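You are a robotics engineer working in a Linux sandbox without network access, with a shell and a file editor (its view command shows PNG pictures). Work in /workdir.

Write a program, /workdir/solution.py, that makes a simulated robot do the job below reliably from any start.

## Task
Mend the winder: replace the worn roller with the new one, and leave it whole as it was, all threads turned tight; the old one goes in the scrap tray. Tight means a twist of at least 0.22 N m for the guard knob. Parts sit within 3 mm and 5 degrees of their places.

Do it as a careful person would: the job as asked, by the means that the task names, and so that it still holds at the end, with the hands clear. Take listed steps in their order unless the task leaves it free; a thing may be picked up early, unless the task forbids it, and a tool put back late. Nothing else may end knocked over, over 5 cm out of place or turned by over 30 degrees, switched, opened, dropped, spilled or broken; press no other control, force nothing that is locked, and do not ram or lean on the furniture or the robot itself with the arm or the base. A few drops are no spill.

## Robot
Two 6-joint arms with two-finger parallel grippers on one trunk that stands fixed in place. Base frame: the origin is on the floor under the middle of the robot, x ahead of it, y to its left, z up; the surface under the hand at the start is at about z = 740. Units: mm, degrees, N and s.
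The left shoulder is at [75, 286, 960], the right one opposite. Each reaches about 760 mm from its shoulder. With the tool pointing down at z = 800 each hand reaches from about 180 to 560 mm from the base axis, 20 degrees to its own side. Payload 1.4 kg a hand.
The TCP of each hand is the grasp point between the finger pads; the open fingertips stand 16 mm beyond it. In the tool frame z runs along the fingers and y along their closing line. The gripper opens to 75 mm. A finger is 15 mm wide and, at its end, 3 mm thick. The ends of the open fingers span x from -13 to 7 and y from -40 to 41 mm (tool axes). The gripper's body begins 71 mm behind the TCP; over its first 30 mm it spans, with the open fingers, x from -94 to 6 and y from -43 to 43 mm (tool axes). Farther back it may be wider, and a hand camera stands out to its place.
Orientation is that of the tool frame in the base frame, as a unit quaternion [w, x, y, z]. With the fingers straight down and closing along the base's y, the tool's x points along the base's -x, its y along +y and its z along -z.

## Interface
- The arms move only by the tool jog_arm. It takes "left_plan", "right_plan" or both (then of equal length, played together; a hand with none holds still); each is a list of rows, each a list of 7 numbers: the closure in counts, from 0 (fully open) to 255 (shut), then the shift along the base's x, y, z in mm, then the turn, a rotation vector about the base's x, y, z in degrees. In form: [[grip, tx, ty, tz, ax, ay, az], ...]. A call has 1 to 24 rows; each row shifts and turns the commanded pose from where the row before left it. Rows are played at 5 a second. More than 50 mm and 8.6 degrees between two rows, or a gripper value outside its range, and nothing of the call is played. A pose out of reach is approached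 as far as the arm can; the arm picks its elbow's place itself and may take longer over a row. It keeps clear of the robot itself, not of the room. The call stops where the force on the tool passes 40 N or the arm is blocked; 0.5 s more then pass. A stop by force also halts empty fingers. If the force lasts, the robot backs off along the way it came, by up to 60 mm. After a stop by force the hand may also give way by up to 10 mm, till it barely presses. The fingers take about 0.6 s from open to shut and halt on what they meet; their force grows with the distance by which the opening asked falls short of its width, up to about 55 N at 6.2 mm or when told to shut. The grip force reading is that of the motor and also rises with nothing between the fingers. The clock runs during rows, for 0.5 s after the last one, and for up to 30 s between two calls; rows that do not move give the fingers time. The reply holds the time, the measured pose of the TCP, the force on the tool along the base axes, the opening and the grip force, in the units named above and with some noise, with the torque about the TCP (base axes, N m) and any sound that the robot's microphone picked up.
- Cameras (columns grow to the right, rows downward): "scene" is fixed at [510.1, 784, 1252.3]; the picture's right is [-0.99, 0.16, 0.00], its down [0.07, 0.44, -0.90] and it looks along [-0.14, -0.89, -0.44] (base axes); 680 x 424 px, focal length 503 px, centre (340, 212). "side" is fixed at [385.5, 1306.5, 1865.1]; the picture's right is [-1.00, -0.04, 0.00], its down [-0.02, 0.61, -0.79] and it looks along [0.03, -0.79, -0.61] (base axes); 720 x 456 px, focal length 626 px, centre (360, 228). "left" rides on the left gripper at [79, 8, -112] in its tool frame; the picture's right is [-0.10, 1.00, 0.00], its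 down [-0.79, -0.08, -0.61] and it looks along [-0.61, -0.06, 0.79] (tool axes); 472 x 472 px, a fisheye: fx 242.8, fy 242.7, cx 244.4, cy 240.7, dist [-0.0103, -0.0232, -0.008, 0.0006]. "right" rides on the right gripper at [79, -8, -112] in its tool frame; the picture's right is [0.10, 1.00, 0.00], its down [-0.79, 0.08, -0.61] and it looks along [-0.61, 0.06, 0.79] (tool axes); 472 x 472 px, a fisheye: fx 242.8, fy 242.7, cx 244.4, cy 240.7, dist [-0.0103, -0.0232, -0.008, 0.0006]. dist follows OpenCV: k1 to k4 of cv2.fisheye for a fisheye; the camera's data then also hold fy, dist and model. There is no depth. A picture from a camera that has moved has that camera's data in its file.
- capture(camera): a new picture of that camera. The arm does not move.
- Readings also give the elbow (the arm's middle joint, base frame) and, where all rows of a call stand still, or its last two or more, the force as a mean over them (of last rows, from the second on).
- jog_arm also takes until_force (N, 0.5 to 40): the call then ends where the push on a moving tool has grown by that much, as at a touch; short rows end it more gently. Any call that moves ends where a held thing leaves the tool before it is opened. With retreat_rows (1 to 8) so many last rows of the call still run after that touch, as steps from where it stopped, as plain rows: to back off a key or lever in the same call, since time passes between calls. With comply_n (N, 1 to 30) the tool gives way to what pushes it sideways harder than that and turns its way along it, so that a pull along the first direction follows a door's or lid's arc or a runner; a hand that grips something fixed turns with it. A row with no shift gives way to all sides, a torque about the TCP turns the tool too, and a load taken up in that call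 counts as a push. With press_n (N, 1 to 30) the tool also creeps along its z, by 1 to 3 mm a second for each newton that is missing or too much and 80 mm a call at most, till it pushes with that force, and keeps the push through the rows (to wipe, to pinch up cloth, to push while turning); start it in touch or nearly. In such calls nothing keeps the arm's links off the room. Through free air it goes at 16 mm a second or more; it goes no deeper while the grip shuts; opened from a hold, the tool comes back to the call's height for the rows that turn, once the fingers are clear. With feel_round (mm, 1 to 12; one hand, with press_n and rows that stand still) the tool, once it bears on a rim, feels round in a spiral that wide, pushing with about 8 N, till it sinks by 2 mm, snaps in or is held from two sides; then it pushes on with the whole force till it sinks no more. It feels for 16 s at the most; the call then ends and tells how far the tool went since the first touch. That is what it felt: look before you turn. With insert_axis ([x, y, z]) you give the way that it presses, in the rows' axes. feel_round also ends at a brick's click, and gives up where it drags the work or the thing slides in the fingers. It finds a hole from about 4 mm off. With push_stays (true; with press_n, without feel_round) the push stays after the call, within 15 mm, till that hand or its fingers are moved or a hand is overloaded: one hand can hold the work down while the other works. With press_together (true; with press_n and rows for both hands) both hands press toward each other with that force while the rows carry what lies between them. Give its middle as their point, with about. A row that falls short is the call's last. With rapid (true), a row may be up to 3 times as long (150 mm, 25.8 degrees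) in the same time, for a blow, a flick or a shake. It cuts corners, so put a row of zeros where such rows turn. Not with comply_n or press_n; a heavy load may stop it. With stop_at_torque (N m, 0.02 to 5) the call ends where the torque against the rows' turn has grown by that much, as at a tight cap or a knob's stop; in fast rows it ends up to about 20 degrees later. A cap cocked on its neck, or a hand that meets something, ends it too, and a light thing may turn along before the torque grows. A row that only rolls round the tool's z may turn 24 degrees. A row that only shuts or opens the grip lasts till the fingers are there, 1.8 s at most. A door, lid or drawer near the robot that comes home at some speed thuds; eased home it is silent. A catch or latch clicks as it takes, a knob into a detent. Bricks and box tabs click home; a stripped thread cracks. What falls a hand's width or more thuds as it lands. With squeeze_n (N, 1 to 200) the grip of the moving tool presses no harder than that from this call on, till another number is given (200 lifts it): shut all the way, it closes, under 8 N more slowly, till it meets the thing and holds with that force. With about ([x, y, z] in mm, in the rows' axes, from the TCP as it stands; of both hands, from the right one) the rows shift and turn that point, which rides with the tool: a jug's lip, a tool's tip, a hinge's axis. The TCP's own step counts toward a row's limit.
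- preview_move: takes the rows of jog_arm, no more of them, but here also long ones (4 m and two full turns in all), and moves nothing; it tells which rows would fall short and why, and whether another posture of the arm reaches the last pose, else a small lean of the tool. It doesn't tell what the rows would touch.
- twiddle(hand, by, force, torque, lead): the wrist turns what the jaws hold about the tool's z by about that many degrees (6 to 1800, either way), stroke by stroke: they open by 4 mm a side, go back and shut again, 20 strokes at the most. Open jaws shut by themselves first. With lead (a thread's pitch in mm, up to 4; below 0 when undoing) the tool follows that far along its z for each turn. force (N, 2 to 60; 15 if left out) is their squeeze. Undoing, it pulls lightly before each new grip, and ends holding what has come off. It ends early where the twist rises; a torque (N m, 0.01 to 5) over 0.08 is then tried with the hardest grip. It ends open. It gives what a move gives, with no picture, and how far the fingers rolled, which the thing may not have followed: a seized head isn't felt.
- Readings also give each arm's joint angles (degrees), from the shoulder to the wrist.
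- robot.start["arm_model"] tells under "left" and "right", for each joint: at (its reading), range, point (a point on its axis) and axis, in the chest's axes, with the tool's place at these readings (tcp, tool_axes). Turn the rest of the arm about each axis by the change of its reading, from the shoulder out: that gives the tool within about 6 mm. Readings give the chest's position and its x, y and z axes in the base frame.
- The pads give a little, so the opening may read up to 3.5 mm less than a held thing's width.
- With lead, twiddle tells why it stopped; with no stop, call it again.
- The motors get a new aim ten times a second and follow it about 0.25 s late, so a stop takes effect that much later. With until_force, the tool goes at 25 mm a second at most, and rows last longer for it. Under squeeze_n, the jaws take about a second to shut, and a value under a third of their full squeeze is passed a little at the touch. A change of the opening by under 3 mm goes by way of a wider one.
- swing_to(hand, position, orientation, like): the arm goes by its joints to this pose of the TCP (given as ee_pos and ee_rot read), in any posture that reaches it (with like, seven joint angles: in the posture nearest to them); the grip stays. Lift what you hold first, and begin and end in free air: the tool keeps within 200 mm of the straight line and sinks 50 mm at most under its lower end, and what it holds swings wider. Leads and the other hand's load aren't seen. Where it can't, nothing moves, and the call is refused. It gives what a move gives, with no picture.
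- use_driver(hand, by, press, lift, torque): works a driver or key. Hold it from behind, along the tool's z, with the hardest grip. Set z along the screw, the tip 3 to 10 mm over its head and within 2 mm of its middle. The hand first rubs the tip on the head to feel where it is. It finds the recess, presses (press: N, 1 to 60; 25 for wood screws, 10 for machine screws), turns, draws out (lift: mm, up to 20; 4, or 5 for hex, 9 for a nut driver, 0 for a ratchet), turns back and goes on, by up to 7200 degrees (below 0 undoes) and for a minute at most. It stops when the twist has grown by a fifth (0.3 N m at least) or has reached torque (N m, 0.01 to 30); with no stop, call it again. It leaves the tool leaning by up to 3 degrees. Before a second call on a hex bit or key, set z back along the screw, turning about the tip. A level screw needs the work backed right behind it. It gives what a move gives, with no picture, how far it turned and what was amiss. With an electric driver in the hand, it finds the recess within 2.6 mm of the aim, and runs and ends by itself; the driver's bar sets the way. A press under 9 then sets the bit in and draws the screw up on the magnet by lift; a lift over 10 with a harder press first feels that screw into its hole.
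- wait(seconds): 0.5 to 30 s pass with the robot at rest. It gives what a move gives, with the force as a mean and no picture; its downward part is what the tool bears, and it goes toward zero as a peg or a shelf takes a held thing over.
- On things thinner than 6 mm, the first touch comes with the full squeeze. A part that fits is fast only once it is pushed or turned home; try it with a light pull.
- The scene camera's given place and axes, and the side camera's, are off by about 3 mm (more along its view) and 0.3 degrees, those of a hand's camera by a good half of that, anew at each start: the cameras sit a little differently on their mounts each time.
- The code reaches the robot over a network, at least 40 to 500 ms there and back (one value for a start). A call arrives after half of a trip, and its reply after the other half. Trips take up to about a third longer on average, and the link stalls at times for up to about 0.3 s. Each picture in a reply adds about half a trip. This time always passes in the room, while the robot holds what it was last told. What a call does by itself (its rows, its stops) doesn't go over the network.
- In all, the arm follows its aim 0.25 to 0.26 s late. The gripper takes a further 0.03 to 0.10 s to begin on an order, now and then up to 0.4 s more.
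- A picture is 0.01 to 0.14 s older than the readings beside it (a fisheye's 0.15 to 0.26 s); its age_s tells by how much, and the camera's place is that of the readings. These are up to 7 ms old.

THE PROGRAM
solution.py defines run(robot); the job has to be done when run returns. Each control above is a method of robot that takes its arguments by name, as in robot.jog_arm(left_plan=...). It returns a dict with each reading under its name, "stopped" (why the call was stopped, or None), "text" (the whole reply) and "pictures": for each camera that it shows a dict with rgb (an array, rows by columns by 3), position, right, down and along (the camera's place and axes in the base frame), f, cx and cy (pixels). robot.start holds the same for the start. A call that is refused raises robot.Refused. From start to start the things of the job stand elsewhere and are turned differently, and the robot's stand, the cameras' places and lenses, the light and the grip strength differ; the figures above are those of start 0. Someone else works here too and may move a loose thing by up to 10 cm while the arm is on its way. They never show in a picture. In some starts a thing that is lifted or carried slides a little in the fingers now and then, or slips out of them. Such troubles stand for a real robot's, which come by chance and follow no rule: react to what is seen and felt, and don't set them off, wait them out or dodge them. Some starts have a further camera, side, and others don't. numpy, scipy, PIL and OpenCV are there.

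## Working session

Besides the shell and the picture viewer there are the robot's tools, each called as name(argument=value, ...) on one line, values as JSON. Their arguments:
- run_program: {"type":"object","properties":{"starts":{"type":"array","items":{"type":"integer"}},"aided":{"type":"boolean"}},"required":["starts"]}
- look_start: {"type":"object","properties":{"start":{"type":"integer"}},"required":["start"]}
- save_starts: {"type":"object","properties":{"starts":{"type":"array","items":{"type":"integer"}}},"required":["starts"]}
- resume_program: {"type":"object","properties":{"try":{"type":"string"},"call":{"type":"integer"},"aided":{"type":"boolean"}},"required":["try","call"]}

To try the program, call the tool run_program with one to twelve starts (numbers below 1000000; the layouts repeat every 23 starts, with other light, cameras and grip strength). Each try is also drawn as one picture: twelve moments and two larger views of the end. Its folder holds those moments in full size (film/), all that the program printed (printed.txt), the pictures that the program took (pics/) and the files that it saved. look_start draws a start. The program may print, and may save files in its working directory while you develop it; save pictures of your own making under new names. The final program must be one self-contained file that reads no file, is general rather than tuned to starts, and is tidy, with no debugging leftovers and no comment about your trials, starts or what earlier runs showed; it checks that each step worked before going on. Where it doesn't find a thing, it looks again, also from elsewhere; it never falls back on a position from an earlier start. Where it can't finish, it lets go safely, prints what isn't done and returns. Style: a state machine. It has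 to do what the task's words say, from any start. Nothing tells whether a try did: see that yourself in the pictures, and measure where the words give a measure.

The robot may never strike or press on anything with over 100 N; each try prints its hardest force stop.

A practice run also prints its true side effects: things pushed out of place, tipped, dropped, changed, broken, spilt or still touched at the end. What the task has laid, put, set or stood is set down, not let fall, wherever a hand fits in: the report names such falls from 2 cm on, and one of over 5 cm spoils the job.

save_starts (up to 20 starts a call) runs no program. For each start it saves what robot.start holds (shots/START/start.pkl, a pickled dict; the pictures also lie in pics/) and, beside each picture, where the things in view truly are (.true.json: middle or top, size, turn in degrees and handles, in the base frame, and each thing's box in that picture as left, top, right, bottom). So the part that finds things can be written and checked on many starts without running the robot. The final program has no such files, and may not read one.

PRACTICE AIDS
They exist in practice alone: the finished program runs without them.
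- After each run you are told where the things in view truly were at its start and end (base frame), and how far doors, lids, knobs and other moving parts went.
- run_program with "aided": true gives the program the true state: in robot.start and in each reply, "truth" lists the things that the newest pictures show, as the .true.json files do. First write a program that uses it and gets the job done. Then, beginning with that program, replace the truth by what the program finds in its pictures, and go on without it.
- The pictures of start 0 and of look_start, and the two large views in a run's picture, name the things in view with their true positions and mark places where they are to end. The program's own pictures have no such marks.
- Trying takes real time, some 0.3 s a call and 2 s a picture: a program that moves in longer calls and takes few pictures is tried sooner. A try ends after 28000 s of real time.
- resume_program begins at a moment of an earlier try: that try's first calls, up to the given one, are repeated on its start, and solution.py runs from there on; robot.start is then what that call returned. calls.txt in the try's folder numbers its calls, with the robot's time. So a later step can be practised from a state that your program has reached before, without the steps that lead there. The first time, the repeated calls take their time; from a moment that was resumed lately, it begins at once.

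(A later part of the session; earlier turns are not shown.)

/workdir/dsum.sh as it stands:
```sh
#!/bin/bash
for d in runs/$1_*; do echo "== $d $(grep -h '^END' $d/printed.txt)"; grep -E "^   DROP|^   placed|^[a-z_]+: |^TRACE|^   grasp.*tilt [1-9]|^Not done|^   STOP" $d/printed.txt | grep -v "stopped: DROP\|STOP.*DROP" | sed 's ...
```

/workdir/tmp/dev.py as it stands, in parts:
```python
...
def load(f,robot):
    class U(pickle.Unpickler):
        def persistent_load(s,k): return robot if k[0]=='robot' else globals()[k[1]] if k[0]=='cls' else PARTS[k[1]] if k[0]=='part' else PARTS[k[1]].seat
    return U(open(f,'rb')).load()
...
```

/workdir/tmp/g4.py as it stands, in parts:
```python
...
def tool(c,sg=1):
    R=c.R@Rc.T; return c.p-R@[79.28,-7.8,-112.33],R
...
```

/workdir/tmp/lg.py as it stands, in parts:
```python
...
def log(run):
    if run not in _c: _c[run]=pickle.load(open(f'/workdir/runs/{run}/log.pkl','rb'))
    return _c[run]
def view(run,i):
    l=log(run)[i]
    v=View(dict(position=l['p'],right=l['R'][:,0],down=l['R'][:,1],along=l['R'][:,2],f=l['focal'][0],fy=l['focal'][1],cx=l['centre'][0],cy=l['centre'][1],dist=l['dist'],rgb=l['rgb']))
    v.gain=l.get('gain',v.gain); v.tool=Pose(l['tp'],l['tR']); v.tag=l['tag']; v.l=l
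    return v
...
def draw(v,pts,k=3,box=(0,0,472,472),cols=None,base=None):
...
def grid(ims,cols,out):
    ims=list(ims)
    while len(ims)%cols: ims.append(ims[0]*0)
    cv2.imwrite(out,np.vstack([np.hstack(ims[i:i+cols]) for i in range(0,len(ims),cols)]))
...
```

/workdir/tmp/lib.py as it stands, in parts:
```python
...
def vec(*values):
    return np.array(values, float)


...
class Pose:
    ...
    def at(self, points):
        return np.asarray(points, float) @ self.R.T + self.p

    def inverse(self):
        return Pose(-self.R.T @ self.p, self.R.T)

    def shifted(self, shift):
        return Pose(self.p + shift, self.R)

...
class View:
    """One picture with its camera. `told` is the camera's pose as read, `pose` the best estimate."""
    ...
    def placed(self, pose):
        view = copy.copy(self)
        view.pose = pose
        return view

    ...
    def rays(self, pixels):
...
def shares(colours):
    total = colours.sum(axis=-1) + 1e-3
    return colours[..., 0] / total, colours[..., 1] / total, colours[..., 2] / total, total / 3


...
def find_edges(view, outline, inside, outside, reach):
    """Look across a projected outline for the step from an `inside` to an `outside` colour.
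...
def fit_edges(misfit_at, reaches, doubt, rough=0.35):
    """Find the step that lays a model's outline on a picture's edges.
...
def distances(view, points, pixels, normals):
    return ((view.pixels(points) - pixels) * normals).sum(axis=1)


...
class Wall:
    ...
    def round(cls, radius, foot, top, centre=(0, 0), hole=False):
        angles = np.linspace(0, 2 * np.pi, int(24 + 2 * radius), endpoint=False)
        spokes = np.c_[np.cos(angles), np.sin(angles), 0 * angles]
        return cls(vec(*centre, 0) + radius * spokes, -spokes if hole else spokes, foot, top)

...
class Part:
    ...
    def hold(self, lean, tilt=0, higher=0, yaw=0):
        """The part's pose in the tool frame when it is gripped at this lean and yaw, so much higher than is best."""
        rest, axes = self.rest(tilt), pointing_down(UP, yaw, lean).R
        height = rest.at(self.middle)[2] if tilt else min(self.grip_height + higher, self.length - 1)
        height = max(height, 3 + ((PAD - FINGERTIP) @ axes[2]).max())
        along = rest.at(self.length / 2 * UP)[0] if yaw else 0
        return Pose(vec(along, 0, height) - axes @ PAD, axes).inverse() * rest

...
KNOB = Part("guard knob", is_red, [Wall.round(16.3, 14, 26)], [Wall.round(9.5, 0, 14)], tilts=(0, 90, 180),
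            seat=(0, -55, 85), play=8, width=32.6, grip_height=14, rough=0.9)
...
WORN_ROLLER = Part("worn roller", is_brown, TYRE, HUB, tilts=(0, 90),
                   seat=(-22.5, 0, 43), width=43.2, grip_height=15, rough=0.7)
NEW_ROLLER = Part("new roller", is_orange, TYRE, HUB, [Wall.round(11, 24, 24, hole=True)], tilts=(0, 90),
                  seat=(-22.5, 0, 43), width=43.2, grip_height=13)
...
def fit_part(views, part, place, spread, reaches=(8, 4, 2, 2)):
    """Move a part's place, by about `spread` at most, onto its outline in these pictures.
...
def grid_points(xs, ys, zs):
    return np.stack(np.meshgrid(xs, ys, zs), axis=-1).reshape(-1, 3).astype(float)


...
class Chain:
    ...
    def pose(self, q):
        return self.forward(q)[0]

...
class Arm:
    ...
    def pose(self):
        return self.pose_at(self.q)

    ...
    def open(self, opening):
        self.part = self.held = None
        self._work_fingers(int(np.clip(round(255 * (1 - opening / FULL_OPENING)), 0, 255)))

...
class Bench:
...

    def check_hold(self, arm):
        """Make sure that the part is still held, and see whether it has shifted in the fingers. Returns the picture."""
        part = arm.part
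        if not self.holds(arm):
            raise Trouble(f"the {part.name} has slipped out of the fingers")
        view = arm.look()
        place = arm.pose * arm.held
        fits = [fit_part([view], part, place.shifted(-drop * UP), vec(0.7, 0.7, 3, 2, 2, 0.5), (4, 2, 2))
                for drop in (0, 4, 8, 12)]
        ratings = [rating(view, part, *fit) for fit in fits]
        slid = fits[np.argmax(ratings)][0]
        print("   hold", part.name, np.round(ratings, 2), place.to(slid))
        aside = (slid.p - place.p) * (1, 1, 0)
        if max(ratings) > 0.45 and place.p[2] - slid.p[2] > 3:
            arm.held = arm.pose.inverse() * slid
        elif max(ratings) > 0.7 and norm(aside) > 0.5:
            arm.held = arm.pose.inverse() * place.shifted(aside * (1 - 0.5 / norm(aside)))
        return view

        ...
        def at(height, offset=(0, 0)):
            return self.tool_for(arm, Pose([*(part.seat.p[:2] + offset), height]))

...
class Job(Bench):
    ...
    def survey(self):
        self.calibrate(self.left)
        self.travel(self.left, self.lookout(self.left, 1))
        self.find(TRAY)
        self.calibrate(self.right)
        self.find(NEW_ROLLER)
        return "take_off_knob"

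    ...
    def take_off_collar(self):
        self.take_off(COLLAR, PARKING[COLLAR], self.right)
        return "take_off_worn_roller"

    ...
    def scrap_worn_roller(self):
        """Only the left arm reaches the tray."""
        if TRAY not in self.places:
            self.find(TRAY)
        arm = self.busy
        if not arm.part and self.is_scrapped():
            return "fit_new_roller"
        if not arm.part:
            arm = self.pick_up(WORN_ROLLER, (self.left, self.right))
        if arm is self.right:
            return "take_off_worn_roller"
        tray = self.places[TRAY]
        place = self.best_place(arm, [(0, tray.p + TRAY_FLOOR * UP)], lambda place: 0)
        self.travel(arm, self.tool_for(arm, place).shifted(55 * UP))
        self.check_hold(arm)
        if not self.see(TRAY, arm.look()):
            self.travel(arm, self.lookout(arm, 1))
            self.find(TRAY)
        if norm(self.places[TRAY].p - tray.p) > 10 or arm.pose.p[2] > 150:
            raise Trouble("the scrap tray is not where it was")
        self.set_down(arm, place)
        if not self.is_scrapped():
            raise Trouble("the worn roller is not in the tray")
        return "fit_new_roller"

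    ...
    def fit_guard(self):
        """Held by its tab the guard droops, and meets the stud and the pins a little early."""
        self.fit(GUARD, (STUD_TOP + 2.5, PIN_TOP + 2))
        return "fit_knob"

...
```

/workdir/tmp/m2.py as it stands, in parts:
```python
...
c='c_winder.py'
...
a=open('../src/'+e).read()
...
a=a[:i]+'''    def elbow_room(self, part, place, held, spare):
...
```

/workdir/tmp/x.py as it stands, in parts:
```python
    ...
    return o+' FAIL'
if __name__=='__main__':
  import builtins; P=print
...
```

View /workdir/tmp/a.png

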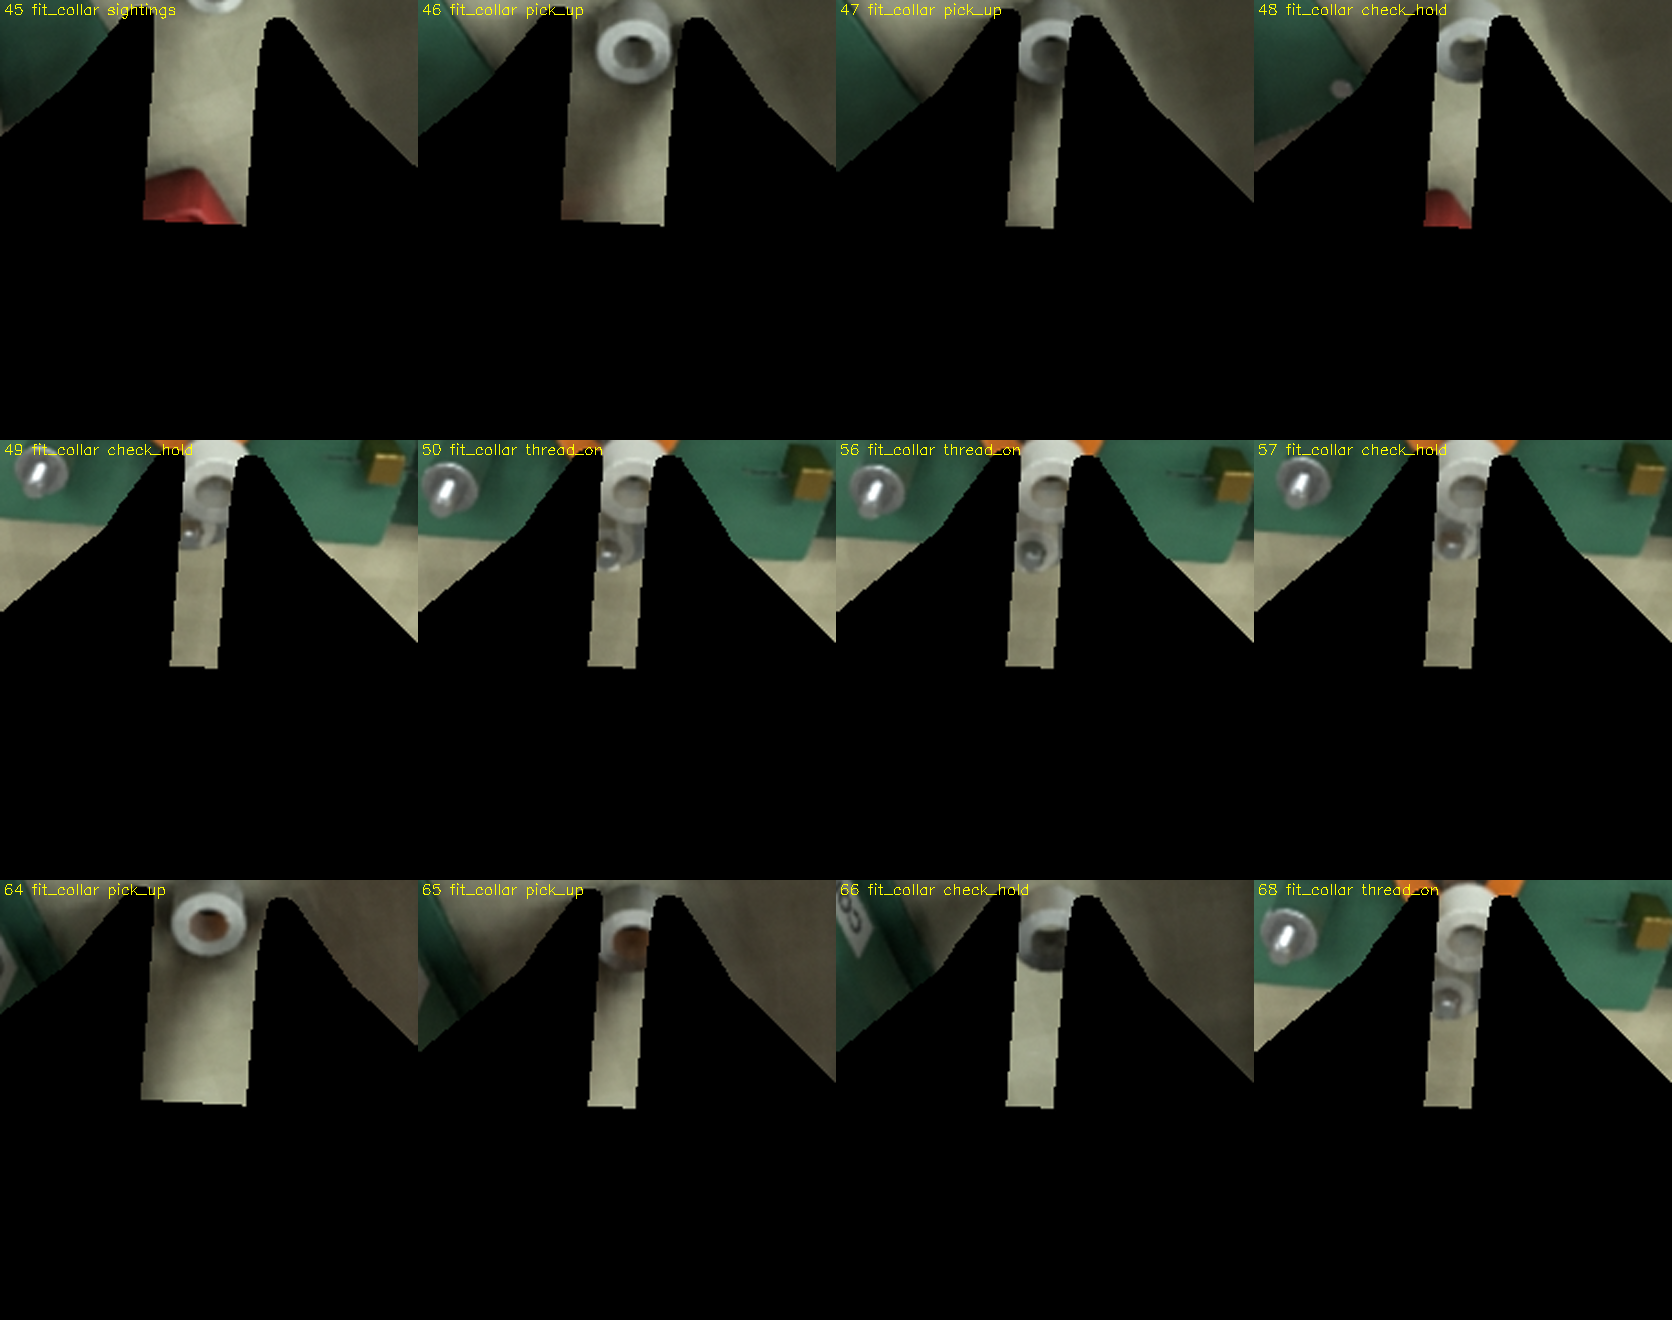

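```bash
cd /workdir && ls runs/044_start77/pics | grep png | tr '\n' ' ' | sed 's/_right.png//g'; echo; python3 - <<'E'
import cv2,numpy as np,glob
fs=sorted(glob.glob('runs/044_start77/pics/*_right.png'))
gs=sorted(glob.glob('runs/044_start105/pics/*_right.png'))
pick=[fs[0]]+[f for f in fs if 225<=int(f.split('/')[-1][:3])<=236][:2]+[gs[0]]+[f for f in gs if 228<=int(f.split('/')[-1][:3])<=245][:2]
ims=[]
for f in pick:
    im=cv2.resize(cv2.imread(f)[170:400,100:390],None,fx=1.8,fy=1.8,interpolation=cv2.INTER_CUBIC); cv2.putText(im,f[9:],(4,16),0,.5,(0,255,255)); ims.append(im)
while len(ims)%3: ims.append(ims[0]*0)
cv2.imwrite('tmp/a.png',np.vstack([np.hstack(ims[i:i+3]) for i in range(0,len(ims),3)]))
E
```

```text
000_left.png 000 000_scene.png 000_side.png 003_left.png 006_left.png 008 009 014 016 021 053 081 109 120 127 131 133 137 139 142 149 154 156 159 161 165 171 177 179 182 184 188 194 202_left.png 205_left.png 207_left.png 212_left.png 214_left.png 218_left.png 219_left.png 227_left.png 232 234 239 241 244 246 255 260 262 267 269 272 274 278 280 285 287 291 293 303 305 312 314 326 333 336 339 343 345 348 350 368 372 375 377 380 383 386 388 397 406 410 412 415 417 420 422 441 459 478 489 
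```

View /workdir/tmp/a.png

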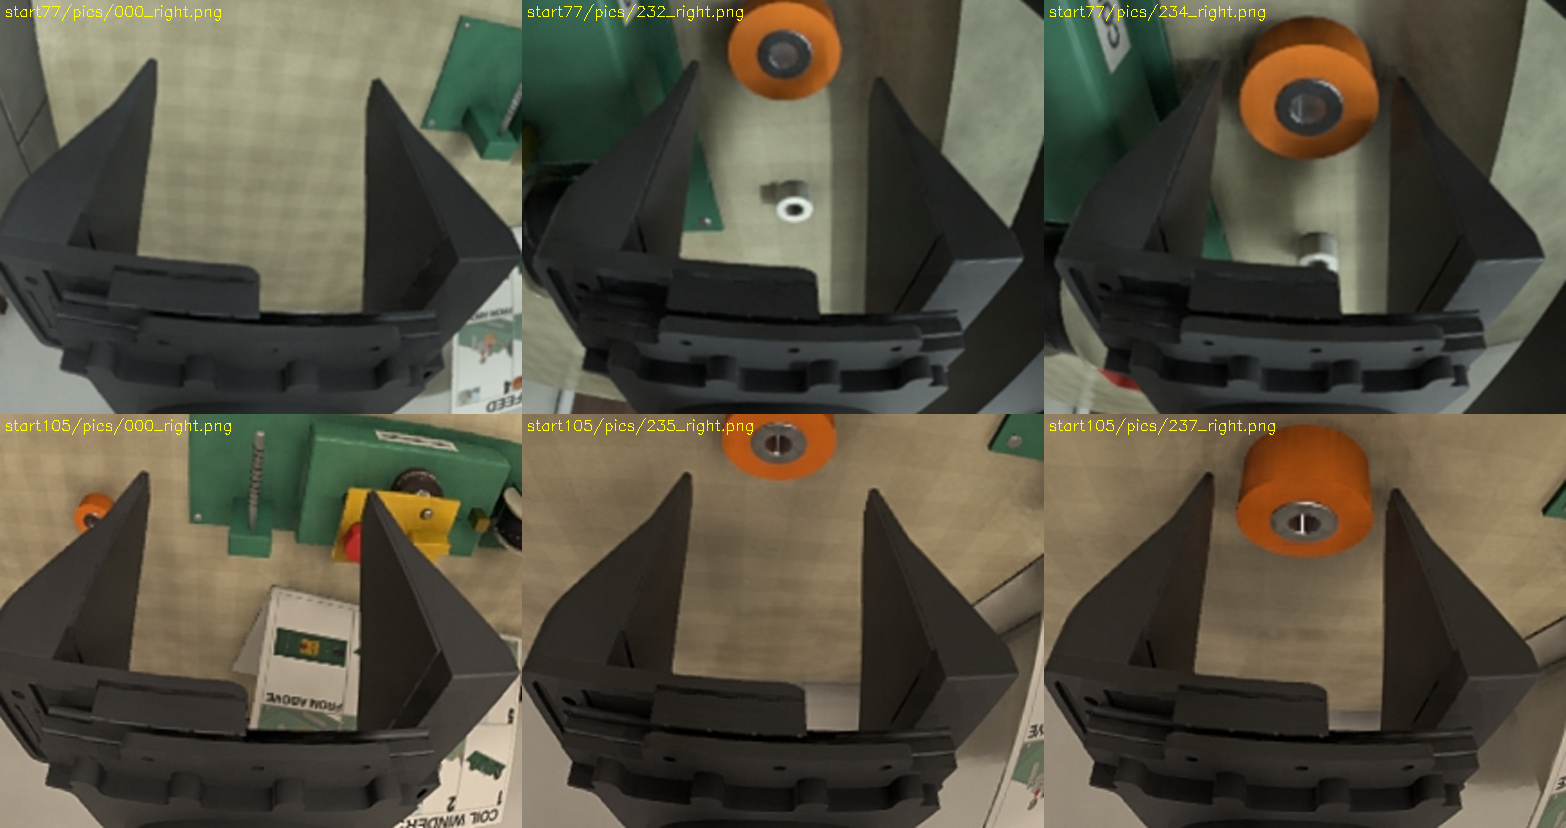

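```bash
cd /workdir/tmp && cat ../src/[a-x]_*.py > lib.py && cat > fing.py <<'E'
from lg import *
import glob,json,os,sys
def pic(f):
    d=json.load(open(f[:-4]+'.json')); d['rgb']=cv2.imread(f)[...,::-1]; return d
def is_dark(c): 
    r,g,b,light=shares(c); return (light<75)&(abs(r-b)<0.12)
def offset(view,mount,gap,show=False):
    depth=np.tile(np.arange(8,56,2.0),2); side=np.repeat([-1,1],len(depth)//2)
    pts=np.c_[-13-1.1*depth, side*gap/2, 16-depth]
    tan=np.tile(vec(-1.1,0,-1),(len(depth),1)); away=np.c_[0*side,-side,0*side]*1.0
    def seen(step): return view.placed(mount.shifted(vec(0,step[0],0)))
    def misfit_at(step,reach):
        p,px,n=find_edges(seen(step),(pts+away*step[1],tan,away),is_dark,lambda c:c.sum(-1)>200,reach)
        s=np.sign(p[:,1:2])*vec(0,-1,0)
        return lambda t: distances(seen(t),p+s*(t[1]-step[1]),px,n)
    step,cov,n=fit_edges(misfit_at,(8,4,2,2),np.diag([4.,1.]))
    return step,n
if __name__=='__main__':
  for r in sorted(glob.glob('../runs/*/log.pkl')):
    run=r.split('/')[2]
    if run[:3]<'030' or not os.path.exists(f'../runs/{run}/pics/000_right.png'): continue
    L=log(run)
    if not L or 'survey' not in L[0]['tag']: continue
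    i0=next((i for i,l in enumerate(L) if 'take_off_knob' in l['tag']),None)
    if i0 is None: continue
    v=view(run,i0); mount=v.tool.inverse()*v.pose
    fs=sorted(glob.glob(f'../runs/{run}/pics/*_right.png'))
    res=[offset(View(pic(f)),mount,74.8) for f in fs[:2]]
    ys=[]
    for i,l in enumerate(L):
        for st,part in (('fit_new_roller',NEW_ROLLER),('take_off_knob',KNOB),('take_off_worn',WORN_ROLLER),('fit_knob',KNOB)):
            if l['tag'].startswith(st) and 'check_hold' in l['tag']:
                v=view(run,i)
                if (v.tool.inverse()*v.pose).p[1]>0: continue
                lean=np.degrees(np.arcsin(np.clip(-v.tool.R[2,0],-1,1)))
                best=(0,None)
                for ln in (lean,-lean):
                    pl,sh=fit_part([v],part,v.tool*part.hold(round(ln)),vec(3,3,2,2,2,0.1))
                    if sh>best[0]: best=(sh,pl)
                if best[0]>0.55: ys.append((part.name[0],round(float((v.tool.inverse()*best[1]).at(part.middle)[1]),1)))
    print(run,[(s.round(2).tolist(),n) for s,n in res],' '.join(f'{a}{b}' for a,b in ys[:9]),flush=True)
    _=L.clear()
E
timeout 500 python3 fing.py 2>&1 | cut -c1-190 | tail -60
```

```text
030_start27 [([-0.41, -2.54], 10), ([-0.24, -2.62], 9)] g0.2 w0.4 w0.5 n0.5 n0.4 g0.1 g0.2
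030_start39 [([-2.15, -1.0], 6), ([-2.29, -0.86], 5)] g-1.3 w-1.4 w-1.3 n-1.3 n-1.3
030_start43 [([-0.75, -1.82], 4), ([0.53, -2.56], 10)] g-0.7 w-0.9 w-0.7 n-0.8 n-0.8 g-0.9 g-1.0
030_start44 [([1.09, -0.27], 5), ([1.12, -0.28], 5)] g1.8 w1.8 w1.8
030_start45 [([1.01, -2.66], 10), ([1.04, -2.67], 9)] w-1.3 w-1.3 n-1.3 n-1.3 g-1.3
030_start50 [([2.17, -0.54], 5), ([2.16, -0.54], 4)] g0.8 w1.1 w1.1 n1.1 n1.1 n1.1 g1.1 g1.1
030_start54 [([-2.8, -2.35], 8), ([0.0, 0.0], 0)] g1.8 w2.0 n2.0 n2.0 n2.0 g2.0 g1.8
030_start57 [([-1.0, -2.65], 9), ([-0.84, -2.5], 9)] g0.3 w1.0 w0.9 n0.9 n0.8 g0.8 g0.9
030_start58 [([-1.27, -2.78], 8), ([-1.44, -2.79], 9)] g0.9 w1.2 w1.2 n1.2 n1.1 g0.8 g0.9
030_start59 [([-1.1, -2.6], 12), ([-1.09, -2.63], 12)] g0.8 w1.1 w0.6 n1.1 n1.0 g1.1 g0.9
030_start60 [([0.31, -2.42], 9), ([0.28, -2.43], 8)] g-0.7 w-0.6 w-0.5 n-0.4 n-0.2 n-0.2 n-0.2 n-0.3 n-0.2
030_start63 [([-0.59, -2.75], 11), ([-0.61, -2.78], 11)] w0.1 w0.1 n0.2 n0.1 n0.1 g-0.5
031_start39 [([-2.15, -1.0], 6), ([-2.28, -0.86], 5)] g-1.0 w-1.2 w-1.5 n-1.3 n-1.2 g-1.7 g-1.7
031_start44 [([1.09, -0.27], 5), ([1.11, -0.28], 5)] g1.7 w1.8 w1.5 n1.6 n1.8 g2.0 g1.8 g1.8
031_start46 [([1.6, -0.87], 6), ([1.61, -0.83], 7)] g0.3 w0.6 w0.7 n0.6 n0.6 g0.4 g0.5
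031_start47 [([0.14, -2.0], 9), ([0.17, -1.97], 10)] g-0.2 w-0.0 w-0.0 n-0.0 n-0.0 g-0.6 g-0.5
031_start48 [([0.91, -2.35], 8), ([0.89, -2.38], 9)] g-1.4 w-1.3 w-1.3 n-1.2 n-1.2 g-1.3 g-1.4
031_start49 [([-1.65, -2.24], 10), ([-1.58, -2.2], 10)] g1.2 w0.8 w1.5 n1.6 n1.5 g1.5 g1.4
031_start51 [([0.44, -2.16], 10), ([0.47, -2.2], 11)] g-0.7 w-0.5 w-0.5 n-0.4 n-0.4 g-1.1 g-0.9
031_start52 [([1.31, -0.33], 5), ([1.41, -0.35], 4)] g0.6 w1.2 w1.1 n1.1 n1.1 g1.0 g1.1
031_start53 [([-0.14, -2.34], 9), ([-0.11, -2.35], 10)] g-0.4 w-0.1 w-0.1 n-0.2 n-0.1 g-0.5 g-0.4
031_start55 [([-0.34, -3.03], 10), ([-0.33, -3.01], 10)] g-0.2 w-0.1 w0.2 n0.2 n0.2 g-0.1 g-0.3
031_start56 [([0.92, -2.52], 11), ([0.87, -2.51], 11)] g-1.0 w-1.0 w-0.9 n-1.0 n-1.1 g-1.4 g-1.2
031_start60 [([0.31, -2.42], 9), ([0.27, -2.44], 8)] g-1.1 w-0.5 w-0.4 n-0.3 n-0.4 n-0.3 n-0.3 g-0.9
033_start0 [([0.63, -3.38], 11), ([0.61, -3.35], 10)] 
033_start1 [([-1.0, -0.44], 8), ([-0.94, -0.48], 8)] w-2.4 n-2.7 n-2.6 n-2.6 g-2.6 g-1.8 g-2.5 g-3.0 g-2.9
033_start11 [([-2.13, -0.53], 5), ([-1.88, -0.47], 4)] 
033_start16 [([1.41, -2.35], 7), ([1.41, -2.33], 7)] g-1.7 w-1.8 w-1.8 n-1.8 g-1.9 g-1.9 g-2.0
033_start2 [([0.6, -3.08], 8), ([0.62, -3.09], 8)] 
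033_start3 [([0.88, -0.22], 4), ([0.87, -0.22], 4)] 
033_start6 [([-0.94, -1.64], 8), ([-1.0, -1.61], 7)] w-1.0 w-1.0 n-1.0 n-1.0 n-1.0
033_start9 [([-0.31, -3.05], 10), ([-0.33, -2.98], 10)] g-0.2 w-0.1 w-0.0 n0.1 n-0.2 n-0.1 n-0.1 n-0.1 g0.1
035_start0 [([0.63, -3.38], 11), ([0.62, -3.35], 10)] w-1.1 w-1.2 n-1.2 n-1.2
035_start10 [([-0.96, -2.45], 14), ([-0.95, -2.46], 14)] w0.8 n0.7 n0.7 g0.8 g0.4 g0.3
035_start11 [([-2.13, -0.53], 5), ([-1.86, -0.46], 4)] 
035_start12 [([2.22, -0.56], 6), ([2.29, -0.57], 6)] g0.2 w0.8 n0.8 n0.6 n0.6 g0.5 g0.2 g0.3 g0.4
035_start2 [([0.6, -3.08], 8), ([0.62, -3.1], 8)] g-0.8 g-0.9 w-0.8 w-0.7 n-0.7 n-0.9 n-0.8 g-0.9 g-1.1
035_start21 [([2.05, -2.82], 8), ([2.41, -2.49], 11)] g-3.2 w-2.7 w-2.5 w-2.6 n-2.6 n-2.7 n-2.7 g-2.7
035_start3 [([0.88, -0.22], 4), ([0.87, -0.22], 4)] 
035_start4 [([0.06, -2.54], 10), ([0.03, -2.55], 11)] w-0.3 w-0.3 g-0.6 g-0.7
035_start6 [([-0.94, -1.64], 8), ([-0.95, -1.62], 8)] g-1.7 w-0.9 w-0.9 n-1.1 n-1.0 g-1.6 g-1.4
035_start8 [([1.38, -0.35], 6), ([-0.74, -2.28], 7)] g0.9 w1.1 n1.1 n1.2 n1.2
044_start100 [([-1.22, -2.31], 9), ([-1.29, -2.35], 8)] g1.0 w1.2 w1.0 n1.2 n1.2 g1.1 g1.0
044_start103 [([-0.75, -2.85], 8), ([-0.79, -2.87], 8)] g-0.2 w0.0 w0.1 n0.1 n0.1 g-0.1
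044_start105 [([0.62, -2.9], 11), ([0.59, -2.84], 10)] g-1.0 w-0.8 w-0.9 n-0.9 n-0.9 g-0.8 g-0.8
044_start77 [([-1.32, -2.43], 9), ([-1.31, -2.4], 9)] g1.3 w1.5 w1.5 n1.5 n1.5 g1.4 g1.2
044_start87 [([-0.57, -1.19], 5), ([-0.59, -1.23], 6)] g-1.4 w-1.1 w-1.1 n-1.1 n-1.1 g-1.9 g-1.1
```

```bash
cd /workdir/tmp && cat > fing2.py <<'E'
from fing import *
ims=[]
for run,hy in (('044_start77',1.5),('044_start105',-0.9),('044_start87',-1.1),('035_start21',-2.65)):
    L=log(run); i0=next(i for i,l in enumerate(L) if 'take_off_knob' in l['tag'])
    v=view(run,i0); mount=v.tool.inverse()*v.pose
    f=sorted(glob.glob(f'../runs/{run}/pics/*_right.png'))[1]
    v=View(pic(f)); v.pose=mount.shifted(vec(0,-hy,0))
    g=(v.rgb*v.gain).mean(-1); out=[]
    for side in (-1,1):
        o=[]
        for row in range(215,330,12):
            cols=np.arange(245,150,-1) if side<0 else np.arange(245,340)
            prof=g[row,cols]; k=np.argmax(prof[:-2]-prof[2:])+1
            ray=v.rays(vec(cols[k],row)); p=v.pose.p+ray*(side*37.4-v.pose.p[1])/ray[1]
            o.append((int(cols[k]),round(p[0]),round(p[2])))
        print(run,side,o)
    depth=np.tile(np.arange(0,56,3.0),2); side=np.repeat([-1,1],len(depth)//2)
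    ims.append(draw(v,[np.c_[-13-1.1*depth, side*37.4, 16-depth],np.c_[5+0*depth, side*37.4, 16-depth]],k=3,box=(130,180,370,370)))
grid(ims,2,'a.png')
E
python3 fing2.py
```

```text
044_start77 -1 [(187, -2, 14), (186, -8, 10), (185, -14, 5), (183, -17, -2), (181, -20, -10), (180, -25, -15), (178, -28, -22), (177, -32, -28), (176, -36, -34), (244, 375, -304)]
044_start77 1 [(306, 4, 17), (303, -5, 16), (303, -10, 10), (302, -17, 5), (302, -21, -1), (302, -26, -7), (302, -30, -14), (302, -34, -20), (302, -38, -27), (301, -43, -32)]
044_start105 -1 [(183, -2, 14), (182, -8, 10), (180, -12, 2), (179, -17, -2), (177, -20, -10), (175, -23, -17), (174, -28, -22), (173, -32, -28), (244, 397, -341), (242, 432, -341)]
044_start105 1 [(303, 5, 15), (300, -4, 15), (300, -9, 9), (300, -14, 3), (300, -19, -4), (299, -24, -8), (299, -29, -15), (299, -32, -21), (299, -36, -28), (299, -40, -34)]
044_start87 -1 [(183, -4, 17), (240, 563, -818), (180, -14, 5), (180, -22, 2), (181, -32, 2), (194, -86, 43), (174, -31, -20), (173, -35, -26), (172, -40, -32), (236, 632, -468)]
044_start87 1 [(301, 3, 17), (282, -35, 59), (297, -13, 12), (338, 22, -41), (277, -66, 47), (275, -78, 43), (297, -30, -14), (297, -34, -20), (297, -38, -27), (296, -43, -32)]
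035_start21 -1 [(180, -1, 12), (180, -9, 10), (179, -15, 6), (177, -19, -2), (175, -22, -9), (174, -27, -14), (172, -30, -21), (192, -105, 29), (235, 748, -590), (228, 2021, -1355)]
035_start21 1 [(338, 34, -33), (336, 29, -34), (296, -12, 11), (296, -17, 5), (296, -21, -2), (296, -25, -8), (296, -29, -15), (280, -69, 7), (296, -37, -28), (295, -42, -33)]
```

View /workdir/tmp/a.png

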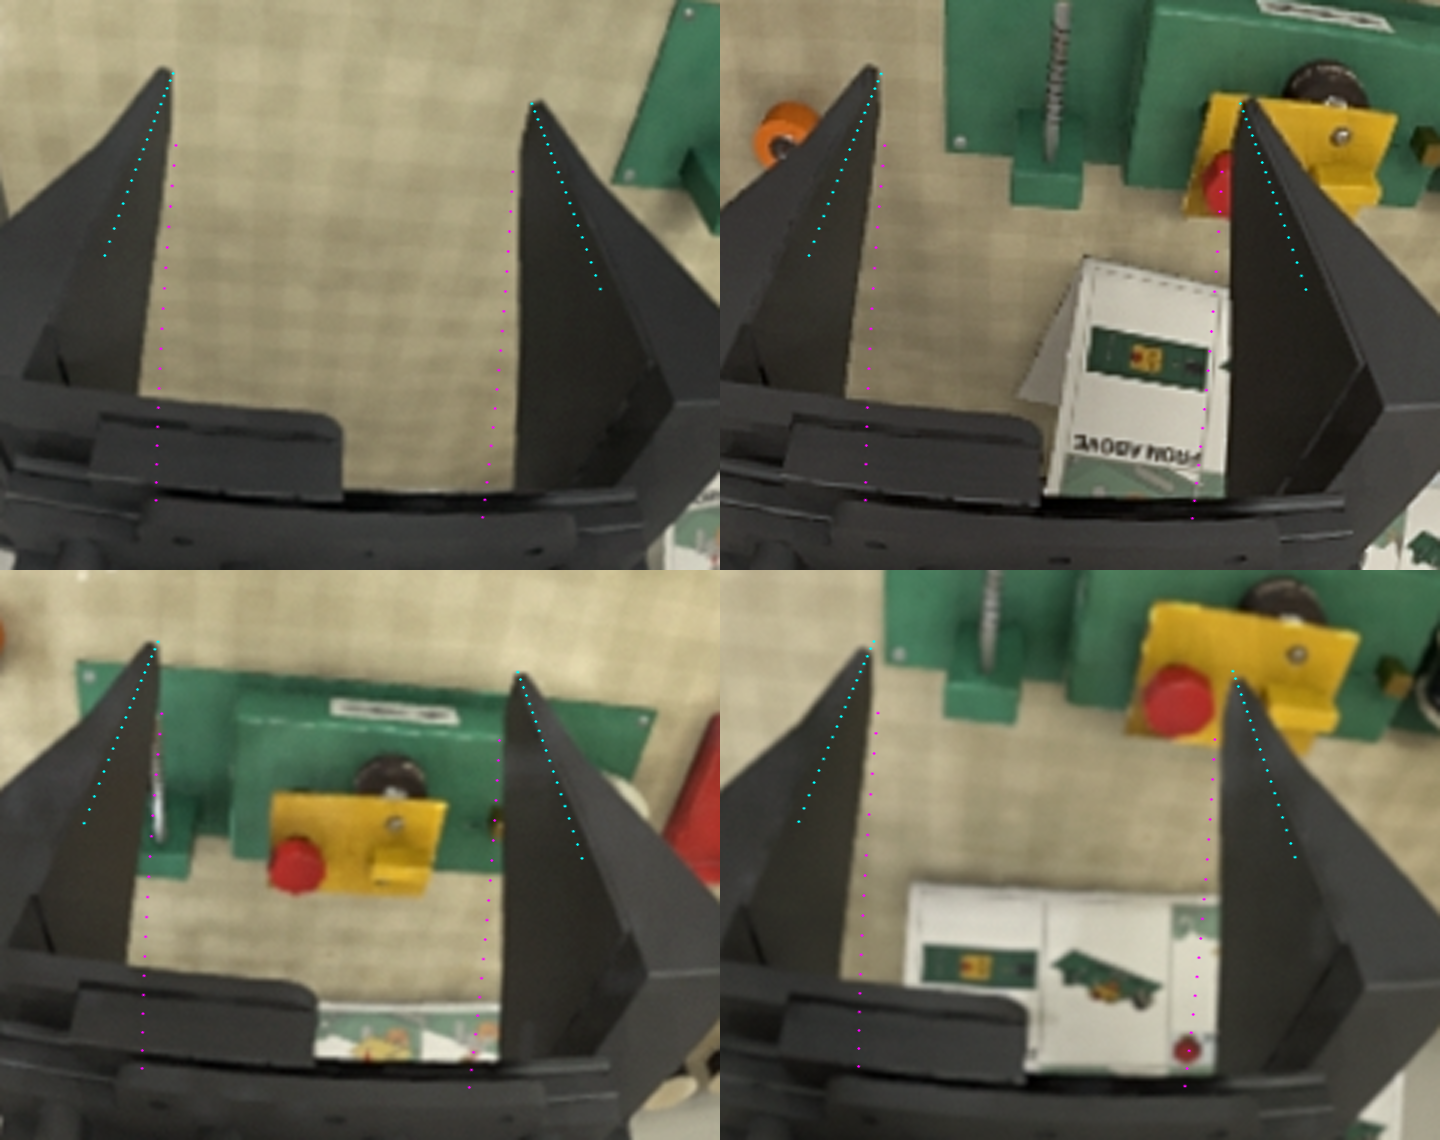

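```bash
cd /workdir/tmp && python3 - <<'E'
s=open('fing.py').read()
a=s.index('def is_dark'); b=s.index("if __name__")
s=s[:a]+'''def is_dark(c): 
    r,g,b,light=shares(c); return (light<75)&(abs(r-g)<0.06)
def offset(view,mount,gap,show=False):
    pts=grid_points((0,),(-gap/2,gap/2),np.arange(-24,11)); pts[:,0]=-17+0.7*pts[:,2]
    tan=np.tile(vec(0.7,0,1),(len(pts),1)); away=-np.sign(pts)*(0,1,0)
    def seen(step): return view.placed(mount.shifted(vec(0,step[0],step[1])))
    def misfit_at(step,reach):
        e=find_edges(seen(step),(pts,tan,away),is_dark,lambda c:~is_dark(c),reach)
        return lambda t: distances(seen(t),*e)
    step,cov,n=fit_edges(misfit_at,(8,4,2,2),np.diag([4.,9.]))
    return step,n
'''+s[b:]
s=s.replace("' '.join(f'{a}{b}' for a,b in ys[:9])","'held',np.median([b for a,b in ys if a!='g'] or [np.nan]),'rest',(np.median([b for a,b in ys if a!='g'] or [np.nan])+res[0][0][0]).round(2)")
open('fing.py','w').write(s)
E
timeout 550 python3 fing.py 2>&1 | cut -c1-190 | tail -60
```

```text
030_start27 [([-0.13, -2.42], 62), ([-0.15, -2.52], 64)] held 0.45 rest 0.32
030_start39 [([1.53, 5.51], 62), ([1.51, 5.6], 61)] held -1.3 rest 0.23
030_start43 [([1.06, -0.09], 70), ([1.05, 0.0], 67)] held -0.8 rest 0.26
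030_start44 [([-1.4, 1.03], 70), ([-1.41, 1.05], 70)] held 1.8 rest 0.4
030_start45 [([1.56, 0.21], 68), ([1.56, 0.22], 69)] held -1.3 rest 0.26
030_start50 [([-0.78, 3.28], 60), ([-0.8, 3.28], 56)] held 1.1 rest 0.32
030_start54 [([-1.55, 0.17], 68), ([-1.56, 0.15], 67)] held 2.0 rest 0.45
030_start57 [([-0.53, -0.18], 70), ([-0.54, -0.07], 70)] held 0.9 rest 0.37
030_start58 [([-0.69, 0.61], 62), ([-0.69, 0.63], 62)] held 1.2 rest 0.51
030_start59 [([-0.71, -0.0], 68), ([-0.71, 0.0], 68)] held 1.05 rest 0.34
030_start60 [([0.83, -1.75], 63), ([0.82, -1.77], 63)] held -0.3 rest 0.53
030_start63 [([0.09, -1.33], 63), ([0.09, -1.32], 63)] held 0.1 rest 0.19
031_start39 [([1.53, 5.51], 62), ([1.51, 5.59], 61)] held -1.25 rest 0.28
031_start44 [([-1.4, 1.03], 70), ([-1.41, 1.01], 70)] held 1.7000000000000002 rest 0.3
031_start46 [([-0.21, 2.51], 70), ([-0.22, 2.51], 70)] held 0.6 rest 0.39
031_start47 [([0.27, -2.74], 61), ([0.27, -2.68], 62)] held 0.0 rest 0.27
031_start48 [([1.51, -1.04], 70), ([1.51, -1.02], 70)] held -1.25 rest 0.26
031_start49 [([-1.08, -4.69], 51), ([-1.09, -4.65], 53)] held 1.5 rest 0.42
031_start51 [([0.84, -2.99], 70), ([0.83, -2.99], 70)] held -0.45 rest 0.39
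031_start52 [([-0.9, -0.34], 54), ([-0.9, -0.33], 53)] held 1.1 rest 0.2
031_start53 [([0.5, -2.25], 69), ([0.49, -2.23], 69)] held -0.1 rest 0.4
031_start55 [([0.05, 3.44], 70), ([0.03, 3.46], 70)] held 0.2 rest 0.25
031_start56 [([1.23, 0.19], 67), ([1.21, 0.28], 67)] held -1.0 rest 0.23
031_start60 [([0.83, -1.75], 63), ([0.82, -1.77], 63)] held -0.35 rest 0.48
033_start0 [([1.41, 3.88], 67), ([1.4, 3.95], 67)] held nan rest nan
033_start1 [([2.81, -0.86], 63), ([2.8, -0.76], 64)] held -2.6 rest 0.21
033_start11 [([2.09, 2.13], 66), ([2.09, 2.17], 66)] held nan rest nan
033_start16 [([2.1, -4.67], 68), ([2.09, -4.78], 68)] held -1.8 rest 0.3
033_start2 [([0.95, 3.21], 69), ([0.94, 3.21], 70)] held nan rest nan
033_start3 [([-1.48, -0.08], 64), ([-1.48, -0.11], 64)] held nan rest nan
033_start6 [([1.3, 0.23], 69), ([1.29, 0.21], 68)] held -1.0 rest 0.3
033_start9 [([0.35, 3.58], 68), ([0.35, 3.61], 67)] held -0.1 rest 0.25
035_start0 [([1.41, 3.88], 67), ([1.4, 3.96], 67)] held -1.2 rest 0.21
035_start10 [([-0.46, -2.06], 67), ([-0.46, -2.04], 67)] held 0.7 rest 0.24
035_start11 [([2.09, 2.13], 66), ([2.08, 2.13], 66)] held nan rest nan
035_start12 [([-0.24, 3.67], 67), ([-0.24, 3.7], 67)] held 0.7 rest 0.46
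035_start2 [([0.95, 3.21], 69), ([0.94, 3.21], 70)] held -0.8 rest 0.15
035_start21 [([2.89, -1.66], 70), ([2.88, -1.65], 70)] held -2.6500000000000004 rest 0.24
035_start3 [([-1.48, -0.08], 64), ([-1.48, -0.1], 65)] held nan rest nan
035_start4 [([0.57, -2.19], 60), ([0.57, -2.1], 63)] held -0.3 rest 0.27
035_start6 [([1.3, 0.23], 69), ([1.28, 0.23], 67)] held -0.95 rest 0.35
035_start8 [([-0.91, 2.54], 69), ([-0.91, 2.57], 69)] held 1.15 rest 0.24
044_start100 [([-0.84, -2.54], 70), ([-0.84, -2.49], 70)] held 1.2 rest 0.36
044_start103 [([0.2, 2.42], 67), ([0.19, 2.51], 67)] held 0.1 rest 0.3
044_start105 [([1.32, 1.91], 66), ([1.31, 1.94], 67)] held -0.9 rest 0.42
044_start77 [([-1.01, -0.79], 70), ([-1.01, -0.82], 70)] held 1.5 rest 0.49
044_start87 [([1.33, -4.45], 60), ([1.35, -4.33], 58)] held -1.1 rest 0.23
```

```bash
cd /workdir/tmp && cat > fing3.py <<'E'
from fing import *
import re
def starts():
    seen={}
    for f in sorted(glob.glob('../runs/*/pics/000_right.png')):
        run=f.split('/')[2]; s=int(re.search(r'start(\d+)',run).group(1))
        c=open(f'../runs/{run}/calls.txt').read() if os.path.exists(f'../runs/{run}/calls.txt') else ''
        if s not in seen and os.path.exists(f.replace('right','left')) and run[:3] in '030 031 032 033 034 035 042 043 044': seen[s]=run
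    return seen
def mounts():
    out={}
    L=log('044_start77')
    for l,i in zip(L,range(999)):
        v=view('044_start77',i); m=v.tool.inverse()*v.pose
        out.setdefault('left' if m.p[1]>0 else 'right',m)
    return out
if __name__=='__main__':
    S=starts(); M=mounts(); print(len(S),{h:m.p for h,m in M.items()})
    for hand in ('right','left'):
      for side in (-1,1):
        rows=[];inn=[]
        for s,run in S.items():
            v=View(pic(f'../runs/{run}/pics/000_{hand}.png')); v.pose=M[hand]
            depth=np.arange(4,50,4.0); pts=np.c_[5+0*depth,side*(37.4+np.interp(depth,(0,36,72),(3,13,34))),16-depth]
            p,px,n=find_edges(v,(pts,np.tile(vec(0,side*.3,-1),(len(pts),1)),np.tile(vec(0,side,0),(len(pts),1))),is_dark,lambda c:~is_dark(c),14)
            r=v.rays(px); q=v.pose.p+r*((5-v.pose.p[0])/r[:,:1])
            for a,b in zip(p,q): rows.append((16-a[2],16-b[2],abs(b[1])-37.4))
        rows=np.array(rows)
        print(hand,side,[(round(np.median(rows[rows[:,0]==d,1]),1),round(np.median(rows[rows[:,0]==d,2]),1)) for d in np.arange(4,50,4.0)])
E
python3 fing3.py | sed 's/np.float64//g'
```

```text
70 {'left': array([  78.84,    7.94, -112.91]), 'right': array([  78.85,   -7.8 , -112.31])}
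right -1 [((3.2), (4.7)), ((7.7), (5.5)), ((12.1), (6.3)), ((16.4), (7.1)), ((20.8), (7.8)), ((25.1), (8.6)), ((29.0), (9.8)), ((32.6), (11.3)), ((36.2), (12.8)), ((40.5), (14.7)), ((45.0), (16.5)), ((49.3), (18.4))]
right 1 [((4.2), (3.9)), ((8.6), (4.8)), ((12.9), (5.6)), ((17.2), (6.3)), ((21.6), (7.0)), ((25.5), (8.2)), ((29.2), (9.6)), ((32.0), (11.9)), ((35.8), (13.2)), ((39.9), (15.4)), ((45.1), (16.2)), ((49.5), (18.0))]
left -1 [((2.8), (5.0)), ((7.2), (5.9)), ((11.7), (6.6)), ((16.0), (7.4)), ((20.5), (8.1)), ((24.9), (8.8)), ((28.7), (10.1)), ((32.2), (11.7)), ((35.9), (13.1)), ((40.3), (14.9)), ((44.6), (16.9)), ((49.0), (18.6))]
left 1 [((3.6), (4.4)), ((8.1), (5.2)), ((12.4), (6.0)), ((16.8), (6.7)), ((21.2), (7.5)), ((25.3), (8.4)), ((29.2), (9.6)), ((32.8), (11.1)), ((36.4), (12.5)), ((40.8), (14.4)), ((45.2), (16.2)), ((49.5), (18.0))]
```

```bash
cd /workdir/tmp && cat > fing4.py <<'E'
from fing3 import *
def finger_outline(opening,a=-5.8,t=3.8):
    rows=[]
    for side in (-1,1):
        rows+=[((a-0.7*d,side*opening/2,16-d),(0.7,0,1),(0,-side,0)) for d in range(6,40)]
        rows+=[((5,side*(opening/2+t+0.19*d),16-d),(0,-0.19*side,1),(0,side,0)) for d in range(4,26)]
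    return [np.array(c,float) for c in zip(*rows)]
def fit(view,told,opening,**k):
    outline=finger_outline(opening,**k)
    def misfit_at(step,reach):
        edges=find_edges(view.placed(told.shifted(step)),outline,is_dark,lambda c:~is_dark(c),reach)
        return lambda trial: distances(view.placed(told.shifted(trial)),*edges)
    step,cov,n=fit_edges(misfit_at,(8,4,2,2),9*np.eye(3))
    return step,np.sqrt(np.diag(cov)),n
if __name__=='__main__':
    S=starts(); M=mounts()
    for hand in ('right','left'):
        R=[]
        for s,run in S.items():
            fs=sorted(glob.glob(f'../runs/{run}/pics/*_{hand}.png'))
            a=fit(View(pic(fs[0])),M[hand],74.8); b=fit(View(pic(fs[2])),M[hand],74.8)
            R.append(np.r_[a[0],a[2],b[0]-a[0],b[2],a[1]])
            if a[2]<80 or abs(b[0]-a[0]).max()>0.8: print(hand,s,R[-1])
        R=np.array(R); print(hand,'mean',R.mean(0),'\n  std',R.std(0),'min n',R[:,3].min())
        loc=R[:,:3]@M[hand].R; print('  in camera axes mean',loc.mean(0),'std',loc.std(0))
E
python3 fing4.py | sed 's/np.float64//g'
```

```text
right mean [  0.34   0.59   0.51 100.37  -0.    -0.     0.03 100.61   0.13   0.07   0.41] 
  std [1.37 1.08 1.54 7.48 0.02 0.01 0.06 7.27 0.01 0.   0.03] min n 84.0
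  in camera axes mean [ 0.62 -0.54  0.23] std [1.08 0.99 1.81]
left 12 [ 3.29  0.7  -1.18 61.   -0.12 -0.12  0.93 95.    0.17  0.09  0.53]
left mean [-0.09 -0.02  0.91 99.79  0.09 -0.    0.21 95.5   0.13  0.07  0.41] 
  std [1.43 1.05 1.72 7.99 0.1  0.04 0.22 5.89 0.01 0.   0.03] min n 61.0
  in camera axes mean [-0.01 -0.48  0.77] std [1.03 1.01 2.01]
```

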